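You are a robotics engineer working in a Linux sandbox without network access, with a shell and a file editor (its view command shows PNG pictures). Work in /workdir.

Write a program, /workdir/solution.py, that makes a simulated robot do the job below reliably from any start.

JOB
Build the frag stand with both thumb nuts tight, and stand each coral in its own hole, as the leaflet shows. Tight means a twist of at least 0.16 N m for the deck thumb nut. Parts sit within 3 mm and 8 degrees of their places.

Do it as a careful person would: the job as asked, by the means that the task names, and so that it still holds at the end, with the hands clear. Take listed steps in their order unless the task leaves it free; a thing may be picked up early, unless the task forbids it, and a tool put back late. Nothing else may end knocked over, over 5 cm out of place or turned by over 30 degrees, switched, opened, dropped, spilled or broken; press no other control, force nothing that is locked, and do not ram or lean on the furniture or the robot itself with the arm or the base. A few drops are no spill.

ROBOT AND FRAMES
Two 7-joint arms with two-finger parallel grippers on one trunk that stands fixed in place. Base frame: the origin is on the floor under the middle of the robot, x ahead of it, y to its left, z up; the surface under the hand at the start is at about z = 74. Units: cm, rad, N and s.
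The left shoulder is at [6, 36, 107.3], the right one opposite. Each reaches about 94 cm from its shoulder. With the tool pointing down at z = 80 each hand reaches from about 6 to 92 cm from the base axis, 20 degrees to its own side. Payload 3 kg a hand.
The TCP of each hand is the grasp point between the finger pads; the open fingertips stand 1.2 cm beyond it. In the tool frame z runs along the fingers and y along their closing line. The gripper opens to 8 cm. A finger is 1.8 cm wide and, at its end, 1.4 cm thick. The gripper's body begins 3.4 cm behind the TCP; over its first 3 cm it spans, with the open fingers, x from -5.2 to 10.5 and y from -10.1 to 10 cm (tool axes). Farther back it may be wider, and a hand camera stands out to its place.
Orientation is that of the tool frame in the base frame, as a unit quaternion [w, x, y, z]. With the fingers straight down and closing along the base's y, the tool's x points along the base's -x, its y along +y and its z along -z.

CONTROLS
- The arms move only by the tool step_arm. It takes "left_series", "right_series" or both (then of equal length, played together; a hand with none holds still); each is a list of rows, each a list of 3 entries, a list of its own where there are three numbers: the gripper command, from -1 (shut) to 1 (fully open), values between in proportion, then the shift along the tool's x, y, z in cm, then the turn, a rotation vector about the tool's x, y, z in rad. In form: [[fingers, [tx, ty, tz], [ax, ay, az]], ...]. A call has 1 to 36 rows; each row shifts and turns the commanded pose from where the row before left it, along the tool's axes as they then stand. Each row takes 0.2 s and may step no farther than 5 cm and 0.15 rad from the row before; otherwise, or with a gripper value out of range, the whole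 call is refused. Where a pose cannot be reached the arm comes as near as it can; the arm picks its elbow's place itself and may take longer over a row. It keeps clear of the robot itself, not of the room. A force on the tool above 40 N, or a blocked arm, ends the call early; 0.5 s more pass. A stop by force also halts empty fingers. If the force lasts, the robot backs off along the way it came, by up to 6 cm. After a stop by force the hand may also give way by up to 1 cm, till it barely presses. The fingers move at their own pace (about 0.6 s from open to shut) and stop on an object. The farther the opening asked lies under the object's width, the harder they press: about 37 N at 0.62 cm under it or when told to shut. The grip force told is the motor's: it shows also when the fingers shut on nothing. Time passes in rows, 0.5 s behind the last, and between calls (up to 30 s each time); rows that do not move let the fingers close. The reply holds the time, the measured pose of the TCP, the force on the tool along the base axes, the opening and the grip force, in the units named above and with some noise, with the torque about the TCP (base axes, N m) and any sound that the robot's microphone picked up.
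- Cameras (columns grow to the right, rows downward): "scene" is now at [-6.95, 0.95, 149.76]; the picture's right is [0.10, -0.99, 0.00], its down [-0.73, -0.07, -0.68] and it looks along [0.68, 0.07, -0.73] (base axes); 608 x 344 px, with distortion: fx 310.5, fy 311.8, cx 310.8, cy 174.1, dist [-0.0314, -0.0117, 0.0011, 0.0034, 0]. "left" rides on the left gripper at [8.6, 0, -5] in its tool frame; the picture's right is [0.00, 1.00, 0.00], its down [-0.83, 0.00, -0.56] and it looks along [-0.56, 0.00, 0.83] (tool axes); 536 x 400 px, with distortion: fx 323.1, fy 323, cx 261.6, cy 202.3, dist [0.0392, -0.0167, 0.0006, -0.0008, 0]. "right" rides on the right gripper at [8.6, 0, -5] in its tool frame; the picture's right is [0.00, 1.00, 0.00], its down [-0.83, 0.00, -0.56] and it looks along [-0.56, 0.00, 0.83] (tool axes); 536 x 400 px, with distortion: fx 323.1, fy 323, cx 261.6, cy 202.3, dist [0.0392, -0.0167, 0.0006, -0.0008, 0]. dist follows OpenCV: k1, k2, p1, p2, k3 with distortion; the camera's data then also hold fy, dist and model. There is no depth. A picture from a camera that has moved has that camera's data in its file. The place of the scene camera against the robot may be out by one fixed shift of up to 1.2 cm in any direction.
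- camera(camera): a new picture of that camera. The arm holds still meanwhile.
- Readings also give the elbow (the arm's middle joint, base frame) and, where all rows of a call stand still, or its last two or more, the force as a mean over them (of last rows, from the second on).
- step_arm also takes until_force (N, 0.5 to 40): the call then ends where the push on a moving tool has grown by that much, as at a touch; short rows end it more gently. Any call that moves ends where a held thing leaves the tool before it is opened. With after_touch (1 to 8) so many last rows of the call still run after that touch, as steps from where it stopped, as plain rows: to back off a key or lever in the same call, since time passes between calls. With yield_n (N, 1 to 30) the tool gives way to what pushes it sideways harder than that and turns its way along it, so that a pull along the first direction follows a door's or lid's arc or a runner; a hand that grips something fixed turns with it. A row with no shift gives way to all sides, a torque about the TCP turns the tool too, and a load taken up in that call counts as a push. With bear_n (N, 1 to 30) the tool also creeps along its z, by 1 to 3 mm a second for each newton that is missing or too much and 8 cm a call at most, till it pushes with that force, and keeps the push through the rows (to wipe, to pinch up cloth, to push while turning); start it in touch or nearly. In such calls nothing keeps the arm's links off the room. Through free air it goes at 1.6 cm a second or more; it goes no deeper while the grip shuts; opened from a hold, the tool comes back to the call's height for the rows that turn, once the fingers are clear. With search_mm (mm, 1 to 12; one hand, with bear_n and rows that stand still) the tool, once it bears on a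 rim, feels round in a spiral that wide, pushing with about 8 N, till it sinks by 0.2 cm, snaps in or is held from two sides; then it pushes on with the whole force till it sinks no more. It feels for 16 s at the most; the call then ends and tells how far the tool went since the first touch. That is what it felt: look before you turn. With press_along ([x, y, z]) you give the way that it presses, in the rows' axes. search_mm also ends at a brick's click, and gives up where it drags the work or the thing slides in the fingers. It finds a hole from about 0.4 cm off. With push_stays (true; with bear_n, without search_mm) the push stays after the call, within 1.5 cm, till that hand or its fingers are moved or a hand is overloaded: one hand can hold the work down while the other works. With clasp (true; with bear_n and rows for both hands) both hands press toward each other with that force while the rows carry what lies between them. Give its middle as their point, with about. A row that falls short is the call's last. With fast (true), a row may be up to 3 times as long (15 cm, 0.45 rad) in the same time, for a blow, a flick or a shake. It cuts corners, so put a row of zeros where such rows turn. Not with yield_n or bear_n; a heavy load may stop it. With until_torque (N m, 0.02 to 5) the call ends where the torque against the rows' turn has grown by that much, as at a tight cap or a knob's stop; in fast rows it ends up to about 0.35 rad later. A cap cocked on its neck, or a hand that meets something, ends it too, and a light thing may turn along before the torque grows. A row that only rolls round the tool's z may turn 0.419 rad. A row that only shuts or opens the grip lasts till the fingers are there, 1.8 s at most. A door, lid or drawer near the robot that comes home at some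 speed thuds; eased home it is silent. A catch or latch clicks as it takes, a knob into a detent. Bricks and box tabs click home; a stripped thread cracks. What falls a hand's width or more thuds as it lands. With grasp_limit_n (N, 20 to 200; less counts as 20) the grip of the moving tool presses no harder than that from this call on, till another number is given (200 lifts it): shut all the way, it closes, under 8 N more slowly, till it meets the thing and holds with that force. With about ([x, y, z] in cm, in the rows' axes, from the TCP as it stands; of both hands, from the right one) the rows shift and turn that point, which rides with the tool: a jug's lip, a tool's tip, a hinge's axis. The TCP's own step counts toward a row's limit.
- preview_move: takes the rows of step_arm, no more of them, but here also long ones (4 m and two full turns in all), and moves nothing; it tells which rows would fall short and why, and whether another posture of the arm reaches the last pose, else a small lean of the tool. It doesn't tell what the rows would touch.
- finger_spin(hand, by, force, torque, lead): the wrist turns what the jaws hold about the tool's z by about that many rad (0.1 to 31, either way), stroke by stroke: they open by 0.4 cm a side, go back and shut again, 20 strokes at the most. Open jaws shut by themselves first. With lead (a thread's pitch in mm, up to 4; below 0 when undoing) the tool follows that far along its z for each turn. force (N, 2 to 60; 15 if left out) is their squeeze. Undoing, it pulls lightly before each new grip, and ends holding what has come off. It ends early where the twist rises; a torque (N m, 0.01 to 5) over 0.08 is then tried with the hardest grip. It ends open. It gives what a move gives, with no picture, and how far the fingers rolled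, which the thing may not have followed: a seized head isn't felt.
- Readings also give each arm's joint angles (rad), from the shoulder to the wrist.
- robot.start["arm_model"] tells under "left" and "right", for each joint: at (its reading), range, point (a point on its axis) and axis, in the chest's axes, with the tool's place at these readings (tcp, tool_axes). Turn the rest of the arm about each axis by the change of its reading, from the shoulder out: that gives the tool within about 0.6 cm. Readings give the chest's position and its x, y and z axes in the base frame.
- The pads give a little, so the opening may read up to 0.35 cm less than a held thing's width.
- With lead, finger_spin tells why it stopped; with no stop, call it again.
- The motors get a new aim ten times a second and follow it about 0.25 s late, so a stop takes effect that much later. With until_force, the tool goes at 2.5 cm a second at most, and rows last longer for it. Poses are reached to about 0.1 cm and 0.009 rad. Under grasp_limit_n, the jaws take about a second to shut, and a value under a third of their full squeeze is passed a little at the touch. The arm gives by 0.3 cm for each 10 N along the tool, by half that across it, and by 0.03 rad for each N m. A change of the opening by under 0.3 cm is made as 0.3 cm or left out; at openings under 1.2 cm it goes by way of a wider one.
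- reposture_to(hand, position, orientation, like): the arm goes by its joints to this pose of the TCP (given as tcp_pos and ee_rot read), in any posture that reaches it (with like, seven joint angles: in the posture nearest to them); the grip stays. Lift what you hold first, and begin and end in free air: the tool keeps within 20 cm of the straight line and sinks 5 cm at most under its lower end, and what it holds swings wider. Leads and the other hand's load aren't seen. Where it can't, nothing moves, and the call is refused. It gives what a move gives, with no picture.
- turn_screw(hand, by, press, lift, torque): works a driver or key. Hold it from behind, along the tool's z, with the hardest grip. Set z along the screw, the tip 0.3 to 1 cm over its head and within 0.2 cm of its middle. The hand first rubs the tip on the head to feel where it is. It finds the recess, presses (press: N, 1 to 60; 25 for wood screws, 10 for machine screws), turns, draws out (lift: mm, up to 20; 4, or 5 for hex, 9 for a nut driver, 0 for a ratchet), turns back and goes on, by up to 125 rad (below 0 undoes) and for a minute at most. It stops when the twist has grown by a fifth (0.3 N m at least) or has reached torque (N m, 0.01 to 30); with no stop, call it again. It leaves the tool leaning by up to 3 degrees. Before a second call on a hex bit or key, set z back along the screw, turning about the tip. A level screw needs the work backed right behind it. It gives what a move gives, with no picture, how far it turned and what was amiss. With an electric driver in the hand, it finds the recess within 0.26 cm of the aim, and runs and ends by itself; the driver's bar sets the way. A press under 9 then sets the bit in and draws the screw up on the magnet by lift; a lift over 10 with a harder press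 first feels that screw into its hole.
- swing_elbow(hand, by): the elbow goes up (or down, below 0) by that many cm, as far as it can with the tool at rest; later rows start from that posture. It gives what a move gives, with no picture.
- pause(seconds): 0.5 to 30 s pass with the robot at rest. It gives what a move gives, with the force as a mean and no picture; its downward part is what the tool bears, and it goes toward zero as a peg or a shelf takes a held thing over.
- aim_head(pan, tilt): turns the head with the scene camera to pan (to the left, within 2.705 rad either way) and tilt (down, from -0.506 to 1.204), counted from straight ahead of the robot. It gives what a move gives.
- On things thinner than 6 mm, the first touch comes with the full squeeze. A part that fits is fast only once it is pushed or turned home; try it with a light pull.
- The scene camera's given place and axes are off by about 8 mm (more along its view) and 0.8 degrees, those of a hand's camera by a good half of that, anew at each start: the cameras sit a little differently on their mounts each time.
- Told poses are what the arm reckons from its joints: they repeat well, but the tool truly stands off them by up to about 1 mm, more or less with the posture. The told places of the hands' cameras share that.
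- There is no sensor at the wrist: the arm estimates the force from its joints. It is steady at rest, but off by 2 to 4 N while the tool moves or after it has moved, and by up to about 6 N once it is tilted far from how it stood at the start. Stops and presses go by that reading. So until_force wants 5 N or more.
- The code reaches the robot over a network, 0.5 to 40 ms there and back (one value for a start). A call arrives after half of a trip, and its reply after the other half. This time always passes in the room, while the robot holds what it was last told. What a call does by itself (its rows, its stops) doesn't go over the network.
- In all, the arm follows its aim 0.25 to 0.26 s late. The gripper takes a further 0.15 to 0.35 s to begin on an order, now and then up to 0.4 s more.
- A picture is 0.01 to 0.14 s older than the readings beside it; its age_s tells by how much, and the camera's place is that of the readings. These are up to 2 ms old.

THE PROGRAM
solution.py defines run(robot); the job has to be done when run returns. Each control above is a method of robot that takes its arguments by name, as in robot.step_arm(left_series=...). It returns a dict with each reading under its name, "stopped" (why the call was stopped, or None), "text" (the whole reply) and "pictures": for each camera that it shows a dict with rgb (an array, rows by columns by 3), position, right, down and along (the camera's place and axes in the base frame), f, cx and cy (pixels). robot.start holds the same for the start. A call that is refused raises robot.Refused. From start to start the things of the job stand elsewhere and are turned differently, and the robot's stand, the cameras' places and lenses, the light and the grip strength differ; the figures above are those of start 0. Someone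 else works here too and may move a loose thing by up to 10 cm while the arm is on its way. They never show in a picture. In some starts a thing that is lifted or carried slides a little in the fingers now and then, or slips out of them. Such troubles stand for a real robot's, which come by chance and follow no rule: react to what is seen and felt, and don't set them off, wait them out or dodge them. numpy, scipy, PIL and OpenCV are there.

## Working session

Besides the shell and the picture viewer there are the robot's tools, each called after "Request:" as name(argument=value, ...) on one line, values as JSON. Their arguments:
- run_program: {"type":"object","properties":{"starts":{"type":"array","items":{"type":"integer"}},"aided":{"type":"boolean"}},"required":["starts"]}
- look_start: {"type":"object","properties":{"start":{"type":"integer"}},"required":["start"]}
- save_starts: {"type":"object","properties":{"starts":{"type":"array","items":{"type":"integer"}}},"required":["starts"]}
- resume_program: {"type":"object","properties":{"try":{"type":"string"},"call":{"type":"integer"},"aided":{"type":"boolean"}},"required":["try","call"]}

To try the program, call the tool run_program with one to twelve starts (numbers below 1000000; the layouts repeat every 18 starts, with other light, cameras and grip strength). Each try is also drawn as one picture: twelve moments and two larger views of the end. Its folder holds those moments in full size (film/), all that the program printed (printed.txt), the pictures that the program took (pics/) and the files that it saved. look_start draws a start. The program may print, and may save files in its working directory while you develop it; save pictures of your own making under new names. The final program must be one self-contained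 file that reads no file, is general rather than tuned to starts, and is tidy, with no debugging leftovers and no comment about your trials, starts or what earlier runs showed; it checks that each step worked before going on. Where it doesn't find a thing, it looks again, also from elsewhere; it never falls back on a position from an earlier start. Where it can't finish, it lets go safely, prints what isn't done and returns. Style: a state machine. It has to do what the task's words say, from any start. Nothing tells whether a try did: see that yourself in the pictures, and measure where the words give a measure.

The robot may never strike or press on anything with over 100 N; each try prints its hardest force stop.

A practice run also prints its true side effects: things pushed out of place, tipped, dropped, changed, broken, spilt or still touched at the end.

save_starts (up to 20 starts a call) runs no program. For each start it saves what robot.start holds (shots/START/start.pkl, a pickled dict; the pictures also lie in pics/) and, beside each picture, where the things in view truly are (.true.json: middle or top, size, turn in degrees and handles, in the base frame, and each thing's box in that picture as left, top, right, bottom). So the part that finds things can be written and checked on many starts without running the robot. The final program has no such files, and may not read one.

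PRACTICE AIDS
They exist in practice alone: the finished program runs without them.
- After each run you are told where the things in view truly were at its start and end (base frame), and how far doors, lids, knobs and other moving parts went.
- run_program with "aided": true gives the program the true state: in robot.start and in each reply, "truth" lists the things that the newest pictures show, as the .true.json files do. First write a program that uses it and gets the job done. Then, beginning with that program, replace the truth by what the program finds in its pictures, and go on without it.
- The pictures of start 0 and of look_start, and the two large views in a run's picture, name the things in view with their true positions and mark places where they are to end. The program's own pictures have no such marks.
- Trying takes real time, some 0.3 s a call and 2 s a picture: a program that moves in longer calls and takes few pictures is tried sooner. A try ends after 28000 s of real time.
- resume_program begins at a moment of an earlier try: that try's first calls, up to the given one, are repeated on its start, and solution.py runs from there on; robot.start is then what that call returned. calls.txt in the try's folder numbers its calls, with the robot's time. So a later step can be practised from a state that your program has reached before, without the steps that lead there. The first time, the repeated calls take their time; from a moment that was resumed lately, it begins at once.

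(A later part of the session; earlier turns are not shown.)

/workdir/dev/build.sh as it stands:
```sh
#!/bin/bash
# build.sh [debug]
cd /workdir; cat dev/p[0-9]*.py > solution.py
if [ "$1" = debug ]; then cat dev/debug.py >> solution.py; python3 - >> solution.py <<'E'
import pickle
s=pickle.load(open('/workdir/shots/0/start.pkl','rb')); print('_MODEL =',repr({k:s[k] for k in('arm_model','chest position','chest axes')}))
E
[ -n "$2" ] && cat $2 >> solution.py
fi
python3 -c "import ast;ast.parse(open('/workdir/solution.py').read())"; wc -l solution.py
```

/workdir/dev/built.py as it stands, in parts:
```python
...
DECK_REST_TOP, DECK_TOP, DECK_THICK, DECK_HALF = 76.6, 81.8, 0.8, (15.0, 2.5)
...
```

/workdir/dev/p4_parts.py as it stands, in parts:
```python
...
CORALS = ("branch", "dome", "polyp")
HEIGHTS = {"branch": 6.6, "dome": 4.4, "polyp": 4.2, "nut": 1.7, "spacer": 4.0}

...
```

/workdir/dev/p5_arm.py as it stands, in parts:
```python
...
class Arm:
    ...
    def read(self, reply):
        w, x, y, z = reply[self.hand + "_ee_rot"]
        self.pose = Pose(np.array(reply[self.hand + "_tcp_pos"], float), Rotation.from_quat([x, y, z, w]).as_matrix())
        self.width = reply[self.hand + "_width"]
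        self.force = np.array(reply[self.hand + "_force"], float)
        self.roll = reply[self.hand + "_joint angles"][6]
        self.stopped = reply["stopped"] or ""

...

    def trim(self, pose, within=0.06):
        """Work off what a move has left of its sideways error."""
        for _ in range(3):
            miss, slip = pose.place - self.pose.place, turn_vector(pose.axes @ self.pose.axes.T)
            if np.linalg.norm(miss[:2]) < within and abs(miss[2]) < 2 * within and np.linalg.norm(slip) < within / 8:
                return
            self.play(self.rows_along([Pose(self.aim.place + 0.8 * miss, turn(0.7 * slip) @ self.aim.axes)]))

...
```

```bash
cd /workdir && cat dev/p7_job.py
```

```text
# ---------------------------------------------------------------- finding everything

def both_sides(*poses):
    return [(pose_at(x, y, z, yaw, pitch), pose_at(x, -y, z, -yaw, pitch)) for x, y, z, yaw, pitch in poses]


# Each tour is a list of poses for the left and the right hand; later tours look from elsewhere.
TOURS = (
    both_sides((44, 40, 108, 0, -0.3), (42, 17, 103, -0.4, -0.2), (56, 22, 102, -1.2, -0.1),
               (73, 22, 104, -1.0, -0.2), (70, 46, 112, 0.25, -0.25), (56, 30, 103, 1.1, -0.1))
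    + [(pose_at(66, 4, 106, 0, -0.35), pose_at(52, -48, 108, -0.5, -0.3)),
       (pose_at(52, 48, 108, 0.5, -0.3), pose_at(50, -2, 106, 0, -0.35))],
    both_sides((36, 46, 100, 0, -0.2), (36, 20, 98, -0.7, -0.3), (50, 20, 98, -1.5, 0.0), (66, 21, 104, -1.5, -0.3),
               (76, 34, 106, -0.5, -0.5), (64, 48, 100, 1.3, -0.2), (48, 48, 100, 1.5, -0.2)),
    both_sides((40, 30, 118, 0, -0.5), (50, 24, 116, -0.5, -0.7), (66, 36, 116, 0, -0.7), (56, 50, 116, 0.9, -0.6)))
PARKED = dict(zip(HANDS, both_sides((38, 50, 108, 0, 0))[0]))


def find_deck(views, base):
    """The deck, on its spacers or wherever it has come to lie, or None."""
    sources = [(view, deck_marks, view.free) for view in views]
    if track(mounted_deck(base), sources, (0.25,))[1] > 0.3:
        return mounted_deck(base)
    fits = []
    for top in (DECK_REST_TOP, TABLE + DECK_THICK, BASE_TOP + DECK_THICK, 79.5):
        holes = merge_holes([hole for view in views for hole in find_holes(view, top)])
        deck, met = match_holes(holes, DECK_HOLES + DECK_EYES, 4.6, top)
        if met >= 5:
            fits.append(track(deck, sources))
    return max(fits, key=lambda fit: fit[1])[0] if fits else None


def find_scenery(views, known):
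    """The large things, or None; what is known from earlier is looked for where it was."""
    if known:
        racks = [track(rack, [(view, rack_marks, view.free) for view in views], (0.5, 0.25, 0.25)) for rack in known.racks]
        racks = [rack for rack, share in racks if share > 0.15]
        deck, racks, rest = None, racks if len(racks) == 2 else find_white_plates(views)[1], known.rest
    else:
        deck, racks = find_white_plates(views, calibrate=True)
        rest = deck and replace(deck, top=deck.top - DECK_THICK)
    base = find_base(views)
    deck = base and (deck or find_deck(views, base))
    if not deck:
        return None
    scenery = Scenery(base, deck, racks, None, rest)
    scenery.leaflet = find_leaflet(views, scenery.solids())
    return scenery


def stands_at(views, body, scenery):
    """Whether the pictures show a part standing where it should."""
    seen, score = refine(nearest_views(views, body.middle, 5), body, scenery)
    return score > 0.55 and np.linalg.norm(seen.foot - body.foot) < 0.45


def find_world(views, scenery, done, ghosts):
    """The world as the pictures show it; `ghosts` are bodies that a close look did not bear out."""
    world = World(scenery, {}, {part for part in done if part.kind not in CORALS})
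    if scenery.mounted:
        world.done |= set(PARTS[:PARTS.index(DECK) + 1])
        world.done |= {part for part in PARTS if part.kind in CORALS
                       and stands_at(views, world.home(part).body(part), scenery)}
    for colour in (*HUES, "black"):
        parts = [part for part in PARTS if part.colour == colour and part not in world.done]
        others = [body for body in world.bodies() + ghosts if colour in (body.colour, "black")]
        fits = find_bodies(views, colour, [part.kind for part in parts], scenery, others) if parts else []
        for kind in {part.kind for part in parts}:
            alike = [part for part in parts if part.kind == kind]
            bodies = [fit[0] for fit in fits if fit and fit[0].kind == kind]
            pairings = (list(zip(order, bodies)) for order in itertools.permutations(alike))
            world.loose.update(min(pairings, key=lambda pairs: sum(
                body.gap(scenery.base.at(part.u, part.v)) for part, body in pairs)))
    return world


# ---------------------------------------------------------------- the job

MOST_TROUBLES = 24
TIGHT, FREE_TURNS, STROKE = 0.25, 5.3, 5.2


class Job:
    """The state machine: each state is a method that does one step and returns the next state."""

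    def __init__(self, robot):
        self.robot = robot
        self.arms = [Arm(robot, hand) for hand in HANDS]
        self.world = None
        self.surveyed = False
        self.errand = None
        self.held = False
        self.shunned, self.settled, self.ghosts = collections.defaultdict(list), set(), []
        self.turned = collections.defaultdict(float)

    def run(self):
        state, troubles = self.survey, 0
        while state:
            try:
                state = state()
            except (Trouble, self.robot.Refused) as trouble:
                print(f"{state.__name__}: {trouble}")
                troubles += 1
                state = self.recover if troubles < MOST_TROUBLES else self.finish if troubles < MOST_TROUBLES + 2 else None
        missing = [str(part) for part in PARTS if not self.world or part not in self.world.done]
        print("Not done: " + ", ".join(missing) if missing else "The stand is built and every coral stands in its hole.")

    # ------------------------------------------------------------ helpers

    def load(self, arm):
        """The boxes, in the tool frame, of what a hand holds."""
        return self.errand.grip.boxes(self.errand.part) if self.held and self.errand.arm is arm else []

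    def travel(self, arm, goal, opening=None):
        """Go by a free way to a pose."""
        opening = arm.opening if opening is None else opening
        load = self.load(arm)
        arm.parked = False
        arm.move(*self.world.room().way(arm, goal, arm.width if load else max(opening, arm.width), load), opening=opening)

    def park(self, arm):
        if not arm.parked:
            self.travel(arm, PARKED[arm.hand])
            arm.parked = True

    def other(self, arm):
        return self.arms[1 - self.arms.index(arm)]

    def look(self, arm):
        """A picture from a hand, with the small parts and the hand's load marked."""
        things = [body.skin() for body in self.world.bodies()]
        if self.load(arm):
            part, grip = self.errand.part, self.errand.grip
            things.append(arm.pose.carry(box_corners(*grip.boxes(part)[0])) if part is DECK else grip.body(part, arm.pose).skin())
        view = arm.look(self.world.scenery.solids() + things)
        view.clear = view.free & ~view.cover(things, 4)
        return view

    def follow(self, plate, view, least=0.15):
        """Bring the place of the stand, a rack or the loose deck up to date from a picture."""
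        scenery = self.world.scenery
        if plate is scenery.base:
            deck = [scenery.deck.box(DECK_HALF, DECK_TOP - DECK_THICK, DECK_TOP)] if scenery.mounted else []
            sources = [(view, base_marks, view.clear & ~view.cover(deck, 4))]
            sources += [(view, lambda view, base, fine: deck_marks(view, mounted_deck(base), fine), view.clear)] * len(deck)
        else:
            sources = [(view, deck_marks if plate is scenery.deck else rack_marks, view.clear)]
        seen, share = max((track(plate, sources, reaches) for reaches in ((0.4, 0.25, 0.25), (1.2, 0.55, 0.25, 0.25))),
                          key=lambda fit: fit[1])
        if share < least:
            raise Trouble("a plate is not where it was")
        plate.follow(seen)
        if scenery.mounted:
            scenery.deck.follow(mounted_deck(scenery.base))

    def check_hold(self):
        arm, grip = self.errand.arm, self.errand.grip
        if abs(arm.width - grip.width) > 0.35:
            raise Trouble(f"the {arm.hand} hand does not hold the {self.errand.part} as it should")

    def height(self):
        """How far the held part is above its seat."""
        return self.errand.arm.pose.carry(self.errand.grip.foot)[2] - self.errand.seat.level

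    def tour(self, poses):
        views = []
        for pair in poses:
            move_together(self.arms, [[pose] for pose in pair])
            views += [arm.look(self.world.scenery.solids() if self.world else []) for arm in self.arms]
        return views

    def calibrate(self, views, scenery):
        """Add close pictures of the racks, and fit the cameras' mounts again."""
        self.world = World(scenery, {}, set())
        for rack in scenery.racks:
            arm = self.arms[int(rack.y < 0)]
            for yaw in (-0.9, 0.9):
                pose = pose_at(rack.x, rack.y, 87.0, yaw)
                pose = pose.moved(-1.5 * heading(yaw))
                if self.world.room().reaches(arm, [pose])[0] and self.world.room().clearance([pose], 8.0)[0] > 2:
                    self.park(self.other(arm))
                    self.travel(arm, pose)
                    views.append(arm.look(scenery.solids()))
        self.world = None

    # ------------------------------------------------------------ states

    def survey(self):
        """Look over the whole table; look again from elsewhere as long as something is missing."""
        views, known = [], self.world
        for poses in TOURS:
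            for arm in self.arms:
                arm.opening = 8.0
                if self.world:
                    self.park(arm)
                arm.parked = False
            views += self.tour(poses)
            scenery = find_scenery(views, known and known.scenery)
            if scenery and not self.world:
                self.calibrate(views, scenery)
                scenery = find_scenery(views, None)
            if scenery:
                for view in views:
                    view.balance(scenery.solids(), view.gain)
                self.world = find_world(views, scenery, known.done if known else set(), self.ghosts)
                if all(part in self.world.loose or part in self.world.done or part is DECK for part in PARTS):
                    self.settled = {part for part in self.settled if known and part in known.loose and part in self.world.loose
                                    and np.linalg.norm(known.loose[part].middle - self.world.loose[part].middle) < 0.7}
                    self.surveyed = True
                    return self.choose
                self.ghosts = []
        print("survey: not everything can be found")
        return self.finish

    def choose(self):
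        """Plan the next errand; when none is left, look everything over once more."""
        self.errand = None
        if len(self.world.done) == len(PARTS):
            return self.finish if self.surveyed else self.survey
        self.errand = self.world.next_errand(self.arms, self.shunned, self.settled)
        if not self.errand:
            raise Trouble("no way to go on was found")
        self.surveyed = False
        return self.approach

    def sight_part(self, views):
        """Fit the errand's part anew in close pictures, and aim the grip at it; gives how far it is off."""
        errand, world = self.errand, self.world
        if errand.part is DECK:
            self.follow(world.scenery.deck, views[-1])
            body, closing = world.body(DECK), world.scenery.deck.axes[:, 1]
            closing = closing * np.sign(closing @ errand.pick.pose.axes[:, 1])
        else:
            (body, score), closing = refine(views, errand.body, world.scenery), errand.pick.pose.axes[:, 1]
            if score < 0.6:
                self.ghosts += [errand.body] if score < 0.3 else []
                raise Trouble(f"the {errand.part} is not where it was")
            world.loose[errand.part] = body
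        shift = np.linalg.norm(body.spine() - errand.body.spine(), axis=1).max()
        errand.body, errand.pick.pose = body, errand.grip.pose(body, closing)
        return shift

    def approach(self):
        """Go over the part and look at it closely."""
        errand, arm = self.errand, self.errand.arm
        self.park(self.other(arm))
        self.travel(arm, errand.pick.pose.raised(HOVER), errand.pick.opening)
        errand.views = [self.look(arm)]
        return self.take if self.sight_part(errand.views) < 0.7 else self.choose

    def take(self):
        """Come down round the part, shut the fingers and lift it."""
        errand, arm, world = self.errand, self.errand.arm, self.world
        arm.move(errand.pick.pose.raised(2.2), step=2.0)
        errand.views.append(self.look(arm))
        if self.sight_part(errand.views) > 0.7:
            arm.move(arm.aim.raised(HOVER - 2.2))
            return self.choose
        arm.move(errand.pick.pose.raised(1.5))
        arm.trim(errand.pick.pose.raised(1.5))
        arm.feel(arm.aim.raised(-1.5), 8.0, 0.4)
        if np.linalg.norm(arm.pose.place - errand.pick.pose.place) > 0.3:
            raise Trouble(f"the {arm.hand} hand met something beside the {errand.part}")
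        arm.trim(errand.pick.pose, 0.09)
        errand.grip = errand.grip.as_taken(errand.body, arm.pose)
        arm.grip(0.0)
        self.check_hold()
        way_out = world.way_out(errand.body)
        world.loose.pop(errand.part, None)
        if errand.part is DECK:
            world.scenery.deck = None
        if errand.part.kind == "nut" and errand.body.gap(world.home(errand.part).body(errand.part).foot) < 0.6:
            errand.seat = world.home(errand.part)
            return self.tighten
        self.held = True
        if way_out.any():
            arm.feel(arm.aim.moved(way_out + UP * 0.2), 10.0, 0.4)
        arm.feel(arm.aim.raised(2.0), 12.0, 0.5)
        arm.move(arm.aim.raised(HOVER - 2.0), step=2.5)
        self.check_hold()
        return self.pass_on if errand.meeting else self.carry

    def pass_on(self):
        """Present the part to the other hand, which takes it by its upper end."""
        errand, giver = self.errand, self.errand.arm
        taker, part = self.other(giver), errand.part
        first, second, grip = errand.meeting
        self.travel(giver, first)
        self.check_hold()
        backs = [second.moved(-back * second.axes[:, 2]) for back in (2 * HOVER, HOVER)]
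        self.travel(taker, backs[0], grip.width + 2.5)
        taker.move(backs[1], step=2.5)
        body = errand.grip.body(part, giver.pose)
        views = [self.look(giver), self.look(taker)]
        body = self.sight_load(views)
        pose = grip.pose(body, second.axes[:, 1])
        near = pose.moved(-1.5 * pose.axes[:, 2])
        taker.move(near, step=1.5)
        taker.trim(near)
        taker.feel(pose, 8.0, 0.4)
        taker.trim(pose, 0.09)
        grip = grip.as_taken(body, taker.pose)
        taker.grip(0.0)
        if abs(taker.width - grip.width) > 0.35:
            taker.move(backs[0], step=2.0, opening=grip.width + 2.5)
            raise Trouble(f"the {taker.hand} hand did not get the {part}")
        self.errand = Errand(part, body, taker, grip, None, None, 0.0)
        giver.grip(errand.grip.width + 1.5)
        giver.move(giver.aim.moved(-HOVER * giver.aim.axes[:, 2]), step=2.0)
        self.park(giver)
        self.check_hold()
        self.errand.seat = next((seat for seat in self.world.good_seats(self.arms, part)
                                 if self.world.puts(taker, part, grip, seat)), None)
        if not self.errand.seat:
            raise Trouble(f"there is no spare place for the {part}")
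        return self.carry

    def sight_load(self, views):
        errand = self.errand
        return errand.grip.body(errand.part, errand.arm.pose)

    def carry(self):
        """Take the part over its seat."""
        errand, arm = self.errand, self.errand.arm
        puts = self.world.puts(arm, errand.part, errand.grip, errand.seat)
        if not puts:
            raise Trouble(f"there is no room to set down the {errand.part}")
        errand.put = min(puts, key=lambda put: put.cost + 0.08 * abs(arm.chain.roll_of(put.pose) - arm.roll))
        errand.tries = 0
        self.travel(arm, errand.put.pose.raised(errand.seat.entry - errand.seat.level + 5.0))
        self.check_hold()
        return self.line_up

    def line_up(self):
        """Look at the seat and the held part, and bring the part just over the seat."""
        errand, arm, seat = self.errand, self.errand.arm, self.errand.seat
        for height in (2.2,) if errand.tries else (5.0, 2.2):
            arm.move(errand.put.pose.raised(seat.entry - seat.level + height), step=1.5)
            view = self.look(arm)
            self.check_hold()
            closing = errand.put.pose.axes[:, 1]
            if seat.plate:
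                self.follow(seat.plate, view)
            if errand.part is DECK:
                closing = seat.plate.axes[:, 1] * np.sign(seat.plate.axes[:, 1] @ closing)
            else:
                errand.grip = errand.grip.as_seen(self.sight_load([view]), arm.pose)
            errand.put.pose = errand.grip.pose(seat.body(errand.part), closing)
        start = errand.put.pose.raised(seat.entry - seat.level + 0.6)
        arm.move(start, step=0.8)
        arm.trim(start, 0.04)
        errand.tries += 1
        return self.start_nut if errand.part.kind == "nut" and seat.final else self.set_down

    def set_down(self):
        """Lower the part until it bears; on a rim, feel round for the way in."""
        errand, arm, seat = self.errand, self.errand.arm, self.errand.seat
        depth = seat.entry - seat.level
        arm.lower(depth + 1.3, lambda: self.height() < depth + 0.2)
        self.check_hold()
        for force in (6, 9):
            if self.height() > 0.6 and (force == 6 or self.height() < depth - 0.4):
                search = {"search_mm": 4} if self.height() > depth - 0.4 else {"yield_n": 3}
                arm.play([arm.row()] * 4, exact=False, bear_n=force, press_along=list(-arm.pose.axes[2]), **search)
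                self.check_hold()
        if self.height() < 0.6:
            return self.let_go
        return self.back_off

    def back_off(self):
        """The part has not gone in: lift it and try again."""
        errand, arm, seat = self.errand, self.errand.arm, self.errand.seat
        arm.feel(arm.aim.raised(seat.entry - seat.level - self.height() + 1.0), 12.0, 0.5)
        if errand.tries >= 3:
            raise Trouble(f"the {errand.part} does not go into its place")
        return self.line_up

    def start_nut(self):
        """Touch the stud with the nut, at and round the aim, until it sinks onto the thread."""
        arm, start, heights = self.errand.arm, self.errand.arm.aim, []
        offsets = [np.zeros(3), *(0.2 * ring(5)), *(0.38 * ring(7))]
        for offset in offsets:
            if heights:
                arm.move(start.moved(offset), step=0.5)
                arm.trim(start.moved(offset))
            arm.lower(1.7, lambda: self.height() < 0.6)
            self.check_hold()
            heights.append(self.height())
            if heights[-1] < max(0.17, max(heights) - 0.22):
                self.held = False
                return self.tighten
            arm.move(arm.aim.raised(start.place[2] - arm.aim.place[2]))
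        return self.back_off

    def tighten(self):
        """Run the nut down in long strokes, then turn it until the twist shows that it is tight."""
        errand, arm = self.errand, self.errand.arm
        sweep = [Pose(arm.pose.place, turn(UP * angle) @ arm.pose.axes) for angle in np.arange(0, math.tau, 0.2)]
        stroke = STROKE if self.world.room(site=arm.pose.place - UP * 2).clearance(sweep, 3.2).min() > 0.4 else 1.2
        while self.turned[errand.part] < FREE_TURNS * math.tau - 0.5:
            angle = min(stroke, arm.chain.roll_left(arm.roll) - 0.25, FREE_TURNS * math.tau - self.turned[errand.part])
            arm.grip(0.0)
            self.check_hold()
            self.turned[errand.part] += angle
            if not arm.screw(angle, 0.1 / math.tau):
                self.turned[errand.part] = math.inf
            arm.grip(3.2)
            back = stroke if self.turned[errand.part] < FREE_TURNS * math.tau - 0.5 else stroke / 2
            arm.screw(-min(back, STROKE + 0.25 - arm.chain.roll_left(arm.roll)), 0.0)
        stops = 0
        for _ in range(12):
            arm.settle(self.robot.finger_spin(hand=arm.hand, by=1.5 if stops else 6.0, lead=1.0, torque=TIGHT), exact=False)
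            arm.opening = arm.width
            stops = stops + 1 if "twist" in arm.stopped else 0
            if stops == 2:
                return self.let_go
        raise Trouble("a nut does not come tight")

    def let_go(self):
        """Open the fingers, rise, and see that the part stands where it should."""
        errand, arm, world = self.errand, self.errand.arm, self.world
        part, seat = errand.part, errand.seat
        if self.held:
            arm.grip(errand.put.opening)
            self.held = False
        arm.feel(arm.aim.raised(2.5), 10.0, 0.5)
        arm.move(arm.aim.raised(HOVER - 2.5), step=2.5)
        if seat.final:
            world.done.add(part)
        elif part is not DECK:
            world.loose[part] = seat.body(part)
        if part is DECK:
            world.scenery.deck = mounted_deck(seat.plate) if seat.final else replace(seat.plate, top=DECK_REST_TOP)
        view = self.look(arm)
        if seat.plate and part is not DECK or seat.final:
            self.follow(seat.plate, view)
        if part.kind in CORALS and seat.final and not stands_at([view], world.body(part), world.scenery):
            world.done.remove(part)
            raise Trouble(f"the {part} does not stand in its hole")
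        self.settled.discard(part)
        if not seat.final and seat.axis[2] > 0.99:
            self.settled.add(part)
        return self.choose

    def recover(self):
        """Get clear, put down what is held, and look over the table anew."""
        errand = self.errand
        if errand:
            arm = errand.arm
            self.shunned[errand.part].append((arm.hand, errand.grip.lean))
            self.held = self.held and arm.width > 0.5
            if not self.held and arm.opening < 0.5:
                arm.grip(max(arm.width + 0.9, 3.0))
            if arm.pose.place[2] < 89:
                arm.aim = arm.pose
                arm.feel(arm.aim.raised(min(HOVER, 90 - arm.pose.place[2])), 12.0, 0.5)
            if self.held:
                errand.grip.width = arm.width
                self.park(self.other(arm))
                seats = self.world.spare_seats(errand.part) if errand.seat is None or errand.seat.final else []
                seats += self.world.spare_seats(errand.part, unit(arm.pose.axes @ errand.grip.axis + [1e-3, 0, 0]))
                errand.seat = next((seat for seat in seats if self.world.puts(arm, errand.part, errand.grip, seat)), None)
                if errand.seat:
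                    return self.carry
        self.errand = None
        return self.survey

    def finish(self):
        """Let go of anything held, and take the hands clear."""
        if self.held:
            arm = self.errand.arm
            arm.lower(arm.pose.place[2] - TABLE, lambda: True)
            arm.grip(arm.width + 1.0)
            self.held = False
            arm.move(arm.aim.raised(HOVER))
        for arm in self.arms:
            if self.world:
                self.park(arm)
        return None


def run(robot):
    Job(robot).run()
```

```bash
cd /workdir && cat dev/debug.py dev/load.py tmp/show.py; ls runs | tail; ls runs/022_start72
```

```text
# ---------------------------------------------------------------- DEV LOGGING (not part of the solution)
import pickle as _pk, time as _time, copy as _copy, sys as _sys, traceback as _tb
np.set_printoptions(precision=2, suppress=True, linewidth=200)
_log = open('log.txt', 'w'); _dump = open('views.pkl', 'wb'); _D = dict(t=0.0, truth=None, job=None, state='', calls=0, pics=0)
def _L(*a):
    _log.write('%6.1f c%d ' % (_D['t'], _D['calls']) + ' '.join(str(x) for x in a).replace('np.float64', '') + '\n'); _log.flush()
class _Proxy:
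    def __init__(s, r):
        s._r = r; s.Refused = r.Refused; s.start = dict(r.start)
        if 'arm_model' not in s.start:
            rep = r.pause(seconds=.5); s.start.update(rep); s.start.update(_MODEL)
    def __getattr__(s, name):
        f = getattr(s._r, name)
        def call(**kw):
            _D['calls'] += 1
            rep = f(**kw); _D['t'] = rep.get('time_s', _D['t'])
            if name == 'camera':
                _D['truth'] = rep.get('truth'); return rep
            hs = [h for h in HANDS if h + '_series' in kw or kw.get('hand') == h]
            extra = [l for l in rep['text'].split('\n') if l and not l.startswith(('left', 'right', 'chest', 'head', 'time', 'stopped', 'truth'))]
            opts = {k: v for k, v in kw.items() if not k.endswith('series') and k not in ('press_along', 'hand')}
            st = (rep['stopped'] or '').replace("the force on the tool changed by as much as was asked; the commanded pose now lies on the row's line, as far along as the tool got", 'TOUCH')
            _L('   .', name[:4], *[f"{h[0]} n{len(kw.get(h + '_series', []))} p{rep[h + '_tcp_pos']} f{rep[h + '_force']} w{rep[h + '_width']} q7 {rep[h + '_joint angles'][6]}" for h in hs], opts or '', st[:150], str(extra)[:200] if extra else '')
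            return rep
        return call
def _name(p): return {'spacer': 'deck spacer', 'nut': 'deck thumb nut', 'deck': 'upper deck'}.get(p.kind, f'{p.colour} {p.kind} coral')
def _true(name, near=None):
    T = [t for t in (_D['truth'] or []) if t['name'] == name]
    return min(T, key=lambda t: 0 if near is None else np.linalg.norm(near - t['centre'])) if T else None
def _cmp(body, part):
    t = _true(_name(part), body.middle)
    return f"err {body.middle - t['centre']} tilt {math.degrees(body.tilt):.0f}/{t['tilt']}" if t else 'no truth'
_look0 = Arm.look
def _look(s, solids):
    v = _look0(s, solids); j = _D['job']; e = j.errand
    rec = dict(state=_D['state'], call=_D['calls'], t=_D['t'], hand=v.hand, tcp=v.tcp, tool=v.tool, width=v.opening, mount=v.mount.copy(), gain=v.gain, truth=_D['truth'],
               png=cv2.imencode('.png', v.raw)[1], cam=dict(position=v.told_place, right=v.told_axes[:, 0], down=v.told_axes[:, 1], along=v.told_axes[:, 2], f=v.lens[0, 0], fy=v.lens[1, 1], cx=v.lens[0, 2], cy=v.lens[1, 2], dist=v.dist),
               held=j.held, part=e and PARTS.index(e.part), arm=e and e.arm.hand, grip=e and (e.grip.foot, e.grip.axis, e.grip.width), body=e and (e.body.foot, e.body.axis), world=_plain(j.world),
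               arms=[(a.pose.place, a.pose.axes, a.width) for a in j.arms])
    _pk.dump(rec, _dump); _dump.flush(); _L('   pic', _D['pics'], v.hand); _D['pics'] += 1
    return v
Arm.look = _look
def _plain(w):
    if not w: return None
    P = lambda p: p and (p.x, p.y, p.yaw, p.top); sc = w.scenery
    return dict(base=P(sc.base), deck=P(sc.deck), racks=[P(r) for r in sc.racks], leaflet=P(sc.leaflet), rest=P(sc.rest), loose={PARTS.index(p): (b.foot, b.axis) for p, b in w.loose.items()}, done=[PARTS.index(p) for p in w.done])
_track0 = track
def track(plate, sources, reaches=(1.0, 0.5, 0.25, 0.25)):
    r = _track0(plate, sources, reaches); _D['share'] = _D.get('share', [])[-1:] + [round(float(r[1]), 2)]; return r
_refine0 = refine
def refine(*a, **k):
    r = _refine0(*a, **k); _D['score'] = round(float(r[1]), 2); return r
def _wrap(name, after=None, state=True):
    f = getattr(Job, name)
    def g(s, *a, **k):
        _D['job'] = s; c0 = _time.process_time()
        if state: _D['state'] = name; _L('==', name, s.errand.part if s.errand else '')
        try: r = f(s, *a, **k)
        except Exception as x:
            if state: _L('!! TROUBLE', name, x, 'score', _D.get('score'), 'share', _D.get('share'))
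            if not isinstance(x, (Trouble, s.robot.Refused)): _L(_tb.format_exc())
            raise
        if after: after(s, r, *a)
        if state and _time.process_time() - c0 > 4: _L('   cpu %.0f' % (_time.process_time() - c0))
        return r
    g.__name__ = name; setattr(Job, name, g)
def _a_choose(s, r):
    e = s.errand
    if e: _L('   plan', e.part, e.arm.hand, 'lean', e.grip.lean, 'cost %.1f' % e.cost, 'open', e.pick.opening, 'at', e.body.foot, 'tilt %.0f' % math.degrees(e.body.tilt), 'MEET' if e.meeting else 'home' if e.seat.final else ('RACK' if e.seat.plate else 'TABLE', e.seat.body(e.part).foot))
def _a_survey(s, r):
    if s.world: _L('   world', s.world.scenery, 'done', len(s.world.done), 'mounts', [a.mount * [1, 1, 1, 100, 100, 100] for a in s.arms], '\n', [(str(p)[:12], b.foot, round(b.tilt, 1)) for p, b in s.world.loose.items()])
def _a_sight(s, r, views): _L('   sight shift %.2f' % r, 'score', _D.get('score'), _cmp(s.errand.body, s.errand.part) if s.errand.part is not DECK else '')
def _a_follow(s, r, plate, *a):
    t = _true('frag stand base' if plate is s.world.scenery.base else 'upper deck' if plate is s.world.scenery.deck else 'coral holder', plate.at(0, 0))
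    _L('   follow', np.array([plate.x, plate.y, math.degrees(plate.yaw)]), 'share', _D['share'], t and (np.array([plate.x, plate.y]) - t['centre'][:2], t['yaw']))
def _a_load(s, r, views):
    e = s.errand; _L('   load', _cmp(r, e.part), 'moved', e.arm.pose.local(r.foot) - e.grip.foot, r.axis @ e.arm.pose.axes - e.grip.axis)
def _a_down(s, r): _L('   height %.2f' % s.height(), '->', r.__name__)
def _a_letgo(s, r):
    e = s.errand; _L('   placed', 'score', _D.get('score'), _cmp(e.seat.body(e.part), e.part) if e.seat and e.part is not DECK else '')
def _a_carry(s, r): _L('   put cost %.1f' % s.errand.put.cost, 'open', s.errand.put.opening)
for _n in ('approach', 'take', 'pass_on', 'line_up', 'back_off', 'tighten', 'recover', 'finish'): _wrap(_n)
_wrap('choose', _a_choose); _wrap('survey', _a_survey); _wrap('set_down', _a_down); _wrap('start_nut', _a_down); _wrap('let_go', _a_letgo); _wrap('carry', _a_carry)
_wrap('sight_part', _a_sight, False); _wrap('follow', _a_follow, False); _wrap('sight_load', _a_load, False)
def run(robot):
    Job(_Proxy(robot)).run()
import sys,glob,pickle,types,time,numpy as np,cv2
np.set_printoptions(precision=2,suppress=True,linewidth=170)
src=''.join(open(f).read() for f in sorted(glob.glob('/workdir/dev/p[0-9]*.py')))
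open('/workdir/dev/built.py','w').write(src)
sys.path.insert(0,'/workdir/dev')
import built as S
from built import *
def q2R(q): return Rotation.from_quat([q[1],q[2],q[3],q[0]]).as_matrix()
FILES={int(f.split('start')[1].split('/')[0]):f for f in sorted(glob.glob('/workdir/runs/01[16]_*/data.pkl'))}
STARTS=[s for s in FILES if s>=54]+[48,49,50,51,53]
def survey(s,tags=('s',)):
    d=pickle.load(open(FILES[s],'rb'))
    mounts={h:np.zeros(6) for h in HANDS}; views=[]; truth={}
    for x in d:
        for t in x['truth']:
            k=t['name']
            if k in('deck spacer','deck thumb nut'):
                L=truth.setdefault(k,[])
                if not any(np.linalg.norm(np.subtract(o['centre'],t['centre']))<1 for o in L): L.append(t)
            else: truth[k]=t
        h=x['cam']
        if h=='scene' or (tags and x['tag'] not in tags): continue
        r=x['readings']
        v=View(x['pic'],h,mounts[h],np.array(r[h+'_tcp_pos']),q2R(r[h+'_ee_rot']),r[h+'_width']); v.tag=x['tag']
        v.correct(18); v.balance([],np.ones(3,np.float32)/255); views.append(v)
    return views,truth
def bgr(rgb): return np.clip(rgb[...,::-1]*255,0,255).astype(np.uint8).copy()
def sheet(ims,cols,out='/workdir/tmp/a.png',scale=1):
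    H=max(i.shape[0] for i in ims); W=max(i.shape[1] for i in ims)
    ims=[cv2.copyMakeBorder(i if i.ndim==3 else cv2.cvtColor(i,8),0,H-i.shape[0],0,W-i.shape[1],0) for i in ims]
    while len(ims)%cols: ims.append(np.zeros_like(ims[0]))
    im=np.vstack([np.hstack(ims[i:i+cols]) for i in range(0,len(ims),cols)])
    if scale!=1: im=cv2.resize(im,None,fx=scale,fy=scale,interpolation=cv2.INTER_AREA if scale<1 else cv2.INTER_CUBIC)
    cv2.imwrite(out,im)
def scene_of(s,tags=('s',)):
    views,truth=survey(s,tags)
    import os; c=f'/workdir/tmp/scene{s}.pkl'
    if os.path.exists(c):
        sc,m=pickle.load(open(c,'rb'))
        for v in views: v.mount[:]=m[v.hand]; v.correct()
    else:
        sv=[v for v in views if v.tag=='s']
        deck,racks=find_white_plates(sv,True); sc=Scenery(find_base(sv),deck,racks,None); sc.leaflet=find_leaflet(sv,sc.solids())
        pickle.dump((sc,{v.hand:v.mount for v in views}),open(c,'wb'))
    for v in views: v.correct(); v.balance(sc.solids(),v.gain)
    return views,truth,sc
KINDS={'red':['dome'],'orange':['polyp'],'yellow':['branch','dome'],'green':['branch','polyp'],'teal':['dome'],'blue':['branch','nut','nut'],'purple':['branch','polyp'],'pink':['branch'],'black':['spacer','spacer']}
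def true_of(truth,colour,kind):
    return truth['deck spacer'] if kind=='spacer' else truth['deck thumb nut'] if kind=='nut' else [truth[f'{colour} {kind} coral']]
def outline(v,b,im,k=1,off=(0,0),col=(0,0,255)):
    a1,a2=across(b.axis); R=ring(28)
    for z0,z1,r,*_ in SHAPES[b.kind]:
        P=np.concatenate([b.at(z)+r*(R[:,:1]*a1+R[:,1:2]*a2) for z in (z0,z1)])
        q=((v.project(P)-off+.5)*k-.5)
        cv2.polylines(im,[cv2.convexHull(np.round(q).astype(np.int32))],True,col,1)
def crop(v,p,bodies=(),cm=4.5,size=200):
    r=int(cm*323/np.linalg.norm(v.place-p)); c=v.project(p).round().astype(int)
    im=cv2.copyMakeBorder(bgr(v.rgb),900,900,900,900,0)[c[1]+900-r:c[1]+900+r,c[0]+900-r:c[0]+900+r]
    if im.size==0: return np.zeros((size,size,3),np.uint8)
    im=cv2.resize(im,(size,size),interpolation=cv2.INTER_CUBIC)
    for b in bodies: outline(v,b,im,size/(2*r),c-r)
    return im
def records(run):
    d=glob.glob(f'/workdir/runs/{run}')[0]; out=[]
    with open(d+'/views.pkl','rb') as f:
        while True:
            try: out.append(pickle.load(f))
            except EOFError: return out
def view_of(r,mount=None):
    pic=dict(r['cam'],rgb=cv2.imdecode(r['png'],1))
    v=View(pic,r['hand'],r['mount'].copy() if mount is None else mount,r['tcp'],r['tool'],r['width']); v.gain=r['gain']; return v
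def world_from(r):
    w=r['world']; P=lambda p:p and Plate(*p)
    sc=Scenery(P(w['base']),P(w['deck']),[P(k) for k in w['racks']],P(w['leaflet']),P(w['rest']))
    return World(sc,{PARTS[k]:Body(PARTS[k].kind,PARTS[k].colour,*b) for k,b in w['loose'].items()},{PARTS[k] for k in w['done']})
# show.py run pics...   (picture numbers of the log); draws the errand's body
import sys; sys.path.insert(0,'/workdir/dev')
from load import *
R=records(sys.argv[1]); ims=[]
for n in sys.argv[2:]:
    m=n.endswith('m'); r=R[int(n.rstrip('m'))]; v=view_of(r); im=bgr(v.rgb)
    if r['part'] is not None and r['part']!=2:
        p=PARTS[r['part']]; b=Body(p.kind,p.colour,*r['body'])
        if m: im=bgr(colour_maps(v,p.colour)[...,:3])
        if r['held']: b=Body(p.kind,p.colour,r['grip'][0]@r['arms'][HANDS.index(r['arm'])][1].T+r['arms'][HANDS.index(r['arm'])][0],r['arms'][HANDS.index(r['arm'])][1]@r['grip'][1])
        if r['state']!='let_go': outline(v,b,im)
    cv2.putText(im,f"{n} {r['state']} {r['hand']}",(5,15),0,.5,(0,0,255)); ims.append(im)
sheet(ims,min(len(ims),3))
016_start65
017_start0
018_start1
019_start1
020_start0
021_start72
021_start75
021_start84
021_start85
022_start72
calls.txt
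film
film.png
log.txt
pics
printed.txt
solution.py
views.pkl
```

```bash
cd /workdir && python3 - <<'E'
import re
def sub(f,a,b):
    s=open(f).read(); assert s.count(a)==1,(f,a,s.count(a)); open(f,'w').write(s.replace(a,b))
sub('dev/p4_parts.py','"nut": 1.7, "spacer": 4.0}','"nut": 1.7, "spacer": 4.0, "deck": DECK_THICK}')
sub('dev/p5_arm.py','def trim(self, pose, within=0.06):','def trim(self, pose, within=0.08):')
sub('dev/p7_job.py','arm.trim(start, 0.04)','arm.trim(start, 0.06)')
E
cat > tmp/sub.py <<'E'
def sub(f,a,b,n=1):
    f='/workdir/dev/'+f
    s=open(f).read(); assert s.count(a)==n,(f,a,s.count(a)); open(f,'w').write(s.replace(a,b))
E
dev/build.sh debug; grep -v '   \. ' runs/022_start72/log.txt | cut -c1-220 | head -60
```

```text
2102 solution.py
   0.0 c0 == survey 
   2.7 c2    pic 0 left
   2.7 c3    pic 1 right
   4.5 c5    pic 2 left
   4.5 c6    pic 3 right
   6.6 c8    pic 4 left
   6.6 c9    pic 5 right
   8.8 c11    pic 6 left
   8.8 c12    pic 7 right
  11.6 c14    pic 8 left
  11.6 c15    pic 9 right
  14.0 c17    pic 10 left
  14.0 c18    pic 11 right
  17.4 c20    pic 12 left
  17.4 c21    pic 13 right
  21.0 c23    pic 14 left
  21.0 c24    pic 15 right
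  30.5 c27    pic 16 left
  34.5 c29    pic 17 left
  39.8 c32    pic 18 right
  43.0 c34    pic 19 right
  43.0 c34    world Scenery(base=Plate(x=(68.66993629460399), y=(6.748779265663761), yaw=(-1.1556745034710771), top=77.0), deck=Plate(x=(51.50243933218111), y=(2.1911461592477965), yaw=(-1.5098062442951774), top=76.6), r
 [('red dome cor', array([52.04, 22.33, 74.  ]), 0.0), ('orange polyp', array([53.72, 28.12, 74.  ]), 0.0), ('yellow dome ', array([ 50.84, -22.43,  74.  ]), 0.0), ('yellow branc', array([ 51.39, -16.84,  74.  ]), 0.0), 
  43.0 c34    cpu 8
  43.0 c34 == choose 
  43.0 c34    plan black spacer left lean 0 cost 0.2 open 3.75 at [55.06 42.68 74.  ] tilt 0 home
  43.0 c34    cpu 6
  43.0 c34 == approach black spacer
  59.3 c37    pic 20 left
  59.3 c37    sight shift 0.07 score 0.96 err [-0.18  0.04  0.  ] tilt 0/0
  59.3 c37 == take black spacer
  60.5 c39    pic 21 left
  60.5 c39    sight shift 0.04 score 0.96 err [-0.22  0.05  0.  ] tilt 0/0
  68.5 c47 == carry black spacer
  70.3 c48    put cost 0.0 open 3.05
  70.3 c48 == line_up black spacer
  71.0 c50    pic 22 left
  71.0 c50    follow [ 68.68   6.77 -66.11] share [0.77, 0.78] (array([-0.02,  0.07]), -66.0)
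  71.0 c50    load err [-0.14  0.22  0.  ] tilt 0/0 moved [-0.  0. -0.] [-0.  0.  0.]
  72.1 c52    pic 23 left
  72.1 c52    follow [ 68.69   6.78 -66.15] share [0.69, 0.69] (array([-0.01,  0.08]), -66.0)
  72.1 c52    load err [-0.15  0.15 -0.07] tilt 0/0 moved [-0.  0. -0.] [ 0. -0. -0.]
  73.1 c53 == set_down black spacer
  82.7 c55    height 0.00 -> let_go
  82.7 c55 == let_go black spacer
  86.7 c59    pic 24 left
  86.7 c59    follow [ 68.65   6.83 -66.14] share [0.71, 0.71] (array([-0.05,  0.13]), -66.0)
  86.7 c59    placed score 0.96 err [0.09 0.29 0.  ] tilt 0/0
  86.7 c59 == choose black spacer
  86.7 c59    plan black spacer right lean 0 cost 0.3 open 3.75 at [46.54 -0.91 74.  ] tilt 0 home
  86.7 c59 == approach black spacer
  93.7 c62    pic 25 right
  93.7 c62 !! TROUBLE approach the black spacer is not where it was score 0.55 share [0.71, 0.71]
  93.7 c62 == recover black spacer
  97.5 c63 == survey 
 102.1 c66    pic 26 left
 102.1 c67    pic 27 right
 104.1 c69    pic 28 left
 104.1 c70    pic 29 right
 106.1 c72    pic 30 left
```

Request:
run_program(starts=[72], aided=true)

```text
start 72: the program ran to its end; ended at 909 s after 479 calls; force stops 0; side effects: none; picture: runs/023_start72/film.png
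truly, at the start (base frame, cm): frag stand base middle [68.7, 6.7, 78.3], turned -66.0 degrees; upper deck middle [51.5, 2.1, 76.2], turned -87.0 degrees; deck spacer middle [55.2, 42.7, 76.0], turned -155.0 degrees; deck spacer middle [46.5, -1.0, 76.0], turned 99.0 degrees; purple branch coral middle [83.6, -20.1, 77.3], turned -142.0 degrees; green branch coral middle [64.2, -14.4, 77.3], turned 150.0 degrees; pink branch coral middle [78.8, 31.0, 77.3], turned -120.0 degrees; blue branch coral middle [58.5, -37.1, 77.3], turned -151.0 degrees; yellow branch coral middle [51.4, -16.9, 77.3], turned -61.0 degrees; red dome coral middle [52.1, 22.2, 76.2], turned -117.0 degrees; green polyp coral middle [72.8, -13.3, 76.1], turned -105.0 degrees; teal dome coral middle [48.2, 28.0, 76.2], turned 102.0 degrees; orange polyp coral middle [53.8, 28.0, 76.1], turned -169.0 degrees; yellow dome coral middle [50.9, -22.4, 76.2], turned 19.0 degrees; purple polyp coral middle [81.1, 39.4, 76.1], turned -93.0 degrees; deck thumb nut middle [78.4, 44.8, 74.8], turned 36.0 degrees
truly, at the end (base frame, cm): frag stand base middle [68.5, 6.8, 78.3], turned -69.0 degrees; upper deck middle [71.5, 8.0, 81.4], turned -69.0 degrees; deck spacer middle [76.5, -4.6, 79.0], turned 66.0 degrees; blue branch coral middle [73.2, 3.7, 83.5], turned -70.0 degrees; yellow branch coral middle [75.0, -0.6, 83.5], turned -51.0 degrees; teal dome coral middle [64.2, 7.7, 77.6], turned -168.0 degrees; orange polyp coral middle [65.9, 3.3, 77.5], turned -149.0 degrees; yellow dome coral middle [67.6, -1.3, 77.6], turned 39.0 degrees; purple polyp coral middle [69.3, -5.8, 77.5], turned -133.0 degrees; deck thumb nut middle [76.4, -4.6, 82.6], turned 149.0 degrees; coral holder middle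 [68.1, -23.4, 75.2], turned -87.0 degrees; deck rest middle [51.5, 2.1, 74.9], turned -87.0 degrees; frag stand leaflet middle [97.5, 4.7, 87.3], turned -92.0 degrees
approach: the black spacer is not where it was
survey: the left arm finds no free way
survey: the left arm finds no free way
survey: the left arm finds no free way
survey: the left arm finds no free way
survey: the left arm finds no free way
survey: the left arm finds no free way
survey: the left arm finds no free way
survey: the left arm finds no free way
survey: the left arm finds no free way
survey: the left arm finds no free way
survey: the left arm finds no free way
survey: the left arm finds no free way
survey: the left arm finds no free way
survey: the left arm finds no free way
survey: the left arm finds no free way
survey: the left arm finds no free way
survey: the left arm finds no free way
survey: the left arm finds no free way
survey: the left arm finds no free way
survey: the left arm finds no free way
survey: the left arm finds no free way
survey: the left arm finds no free way
survey: the left arm finds no free way
finish: the left arm finds no free way
finish: the left arm finds no free way
The stand is built and every coral stands in its hole.
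```

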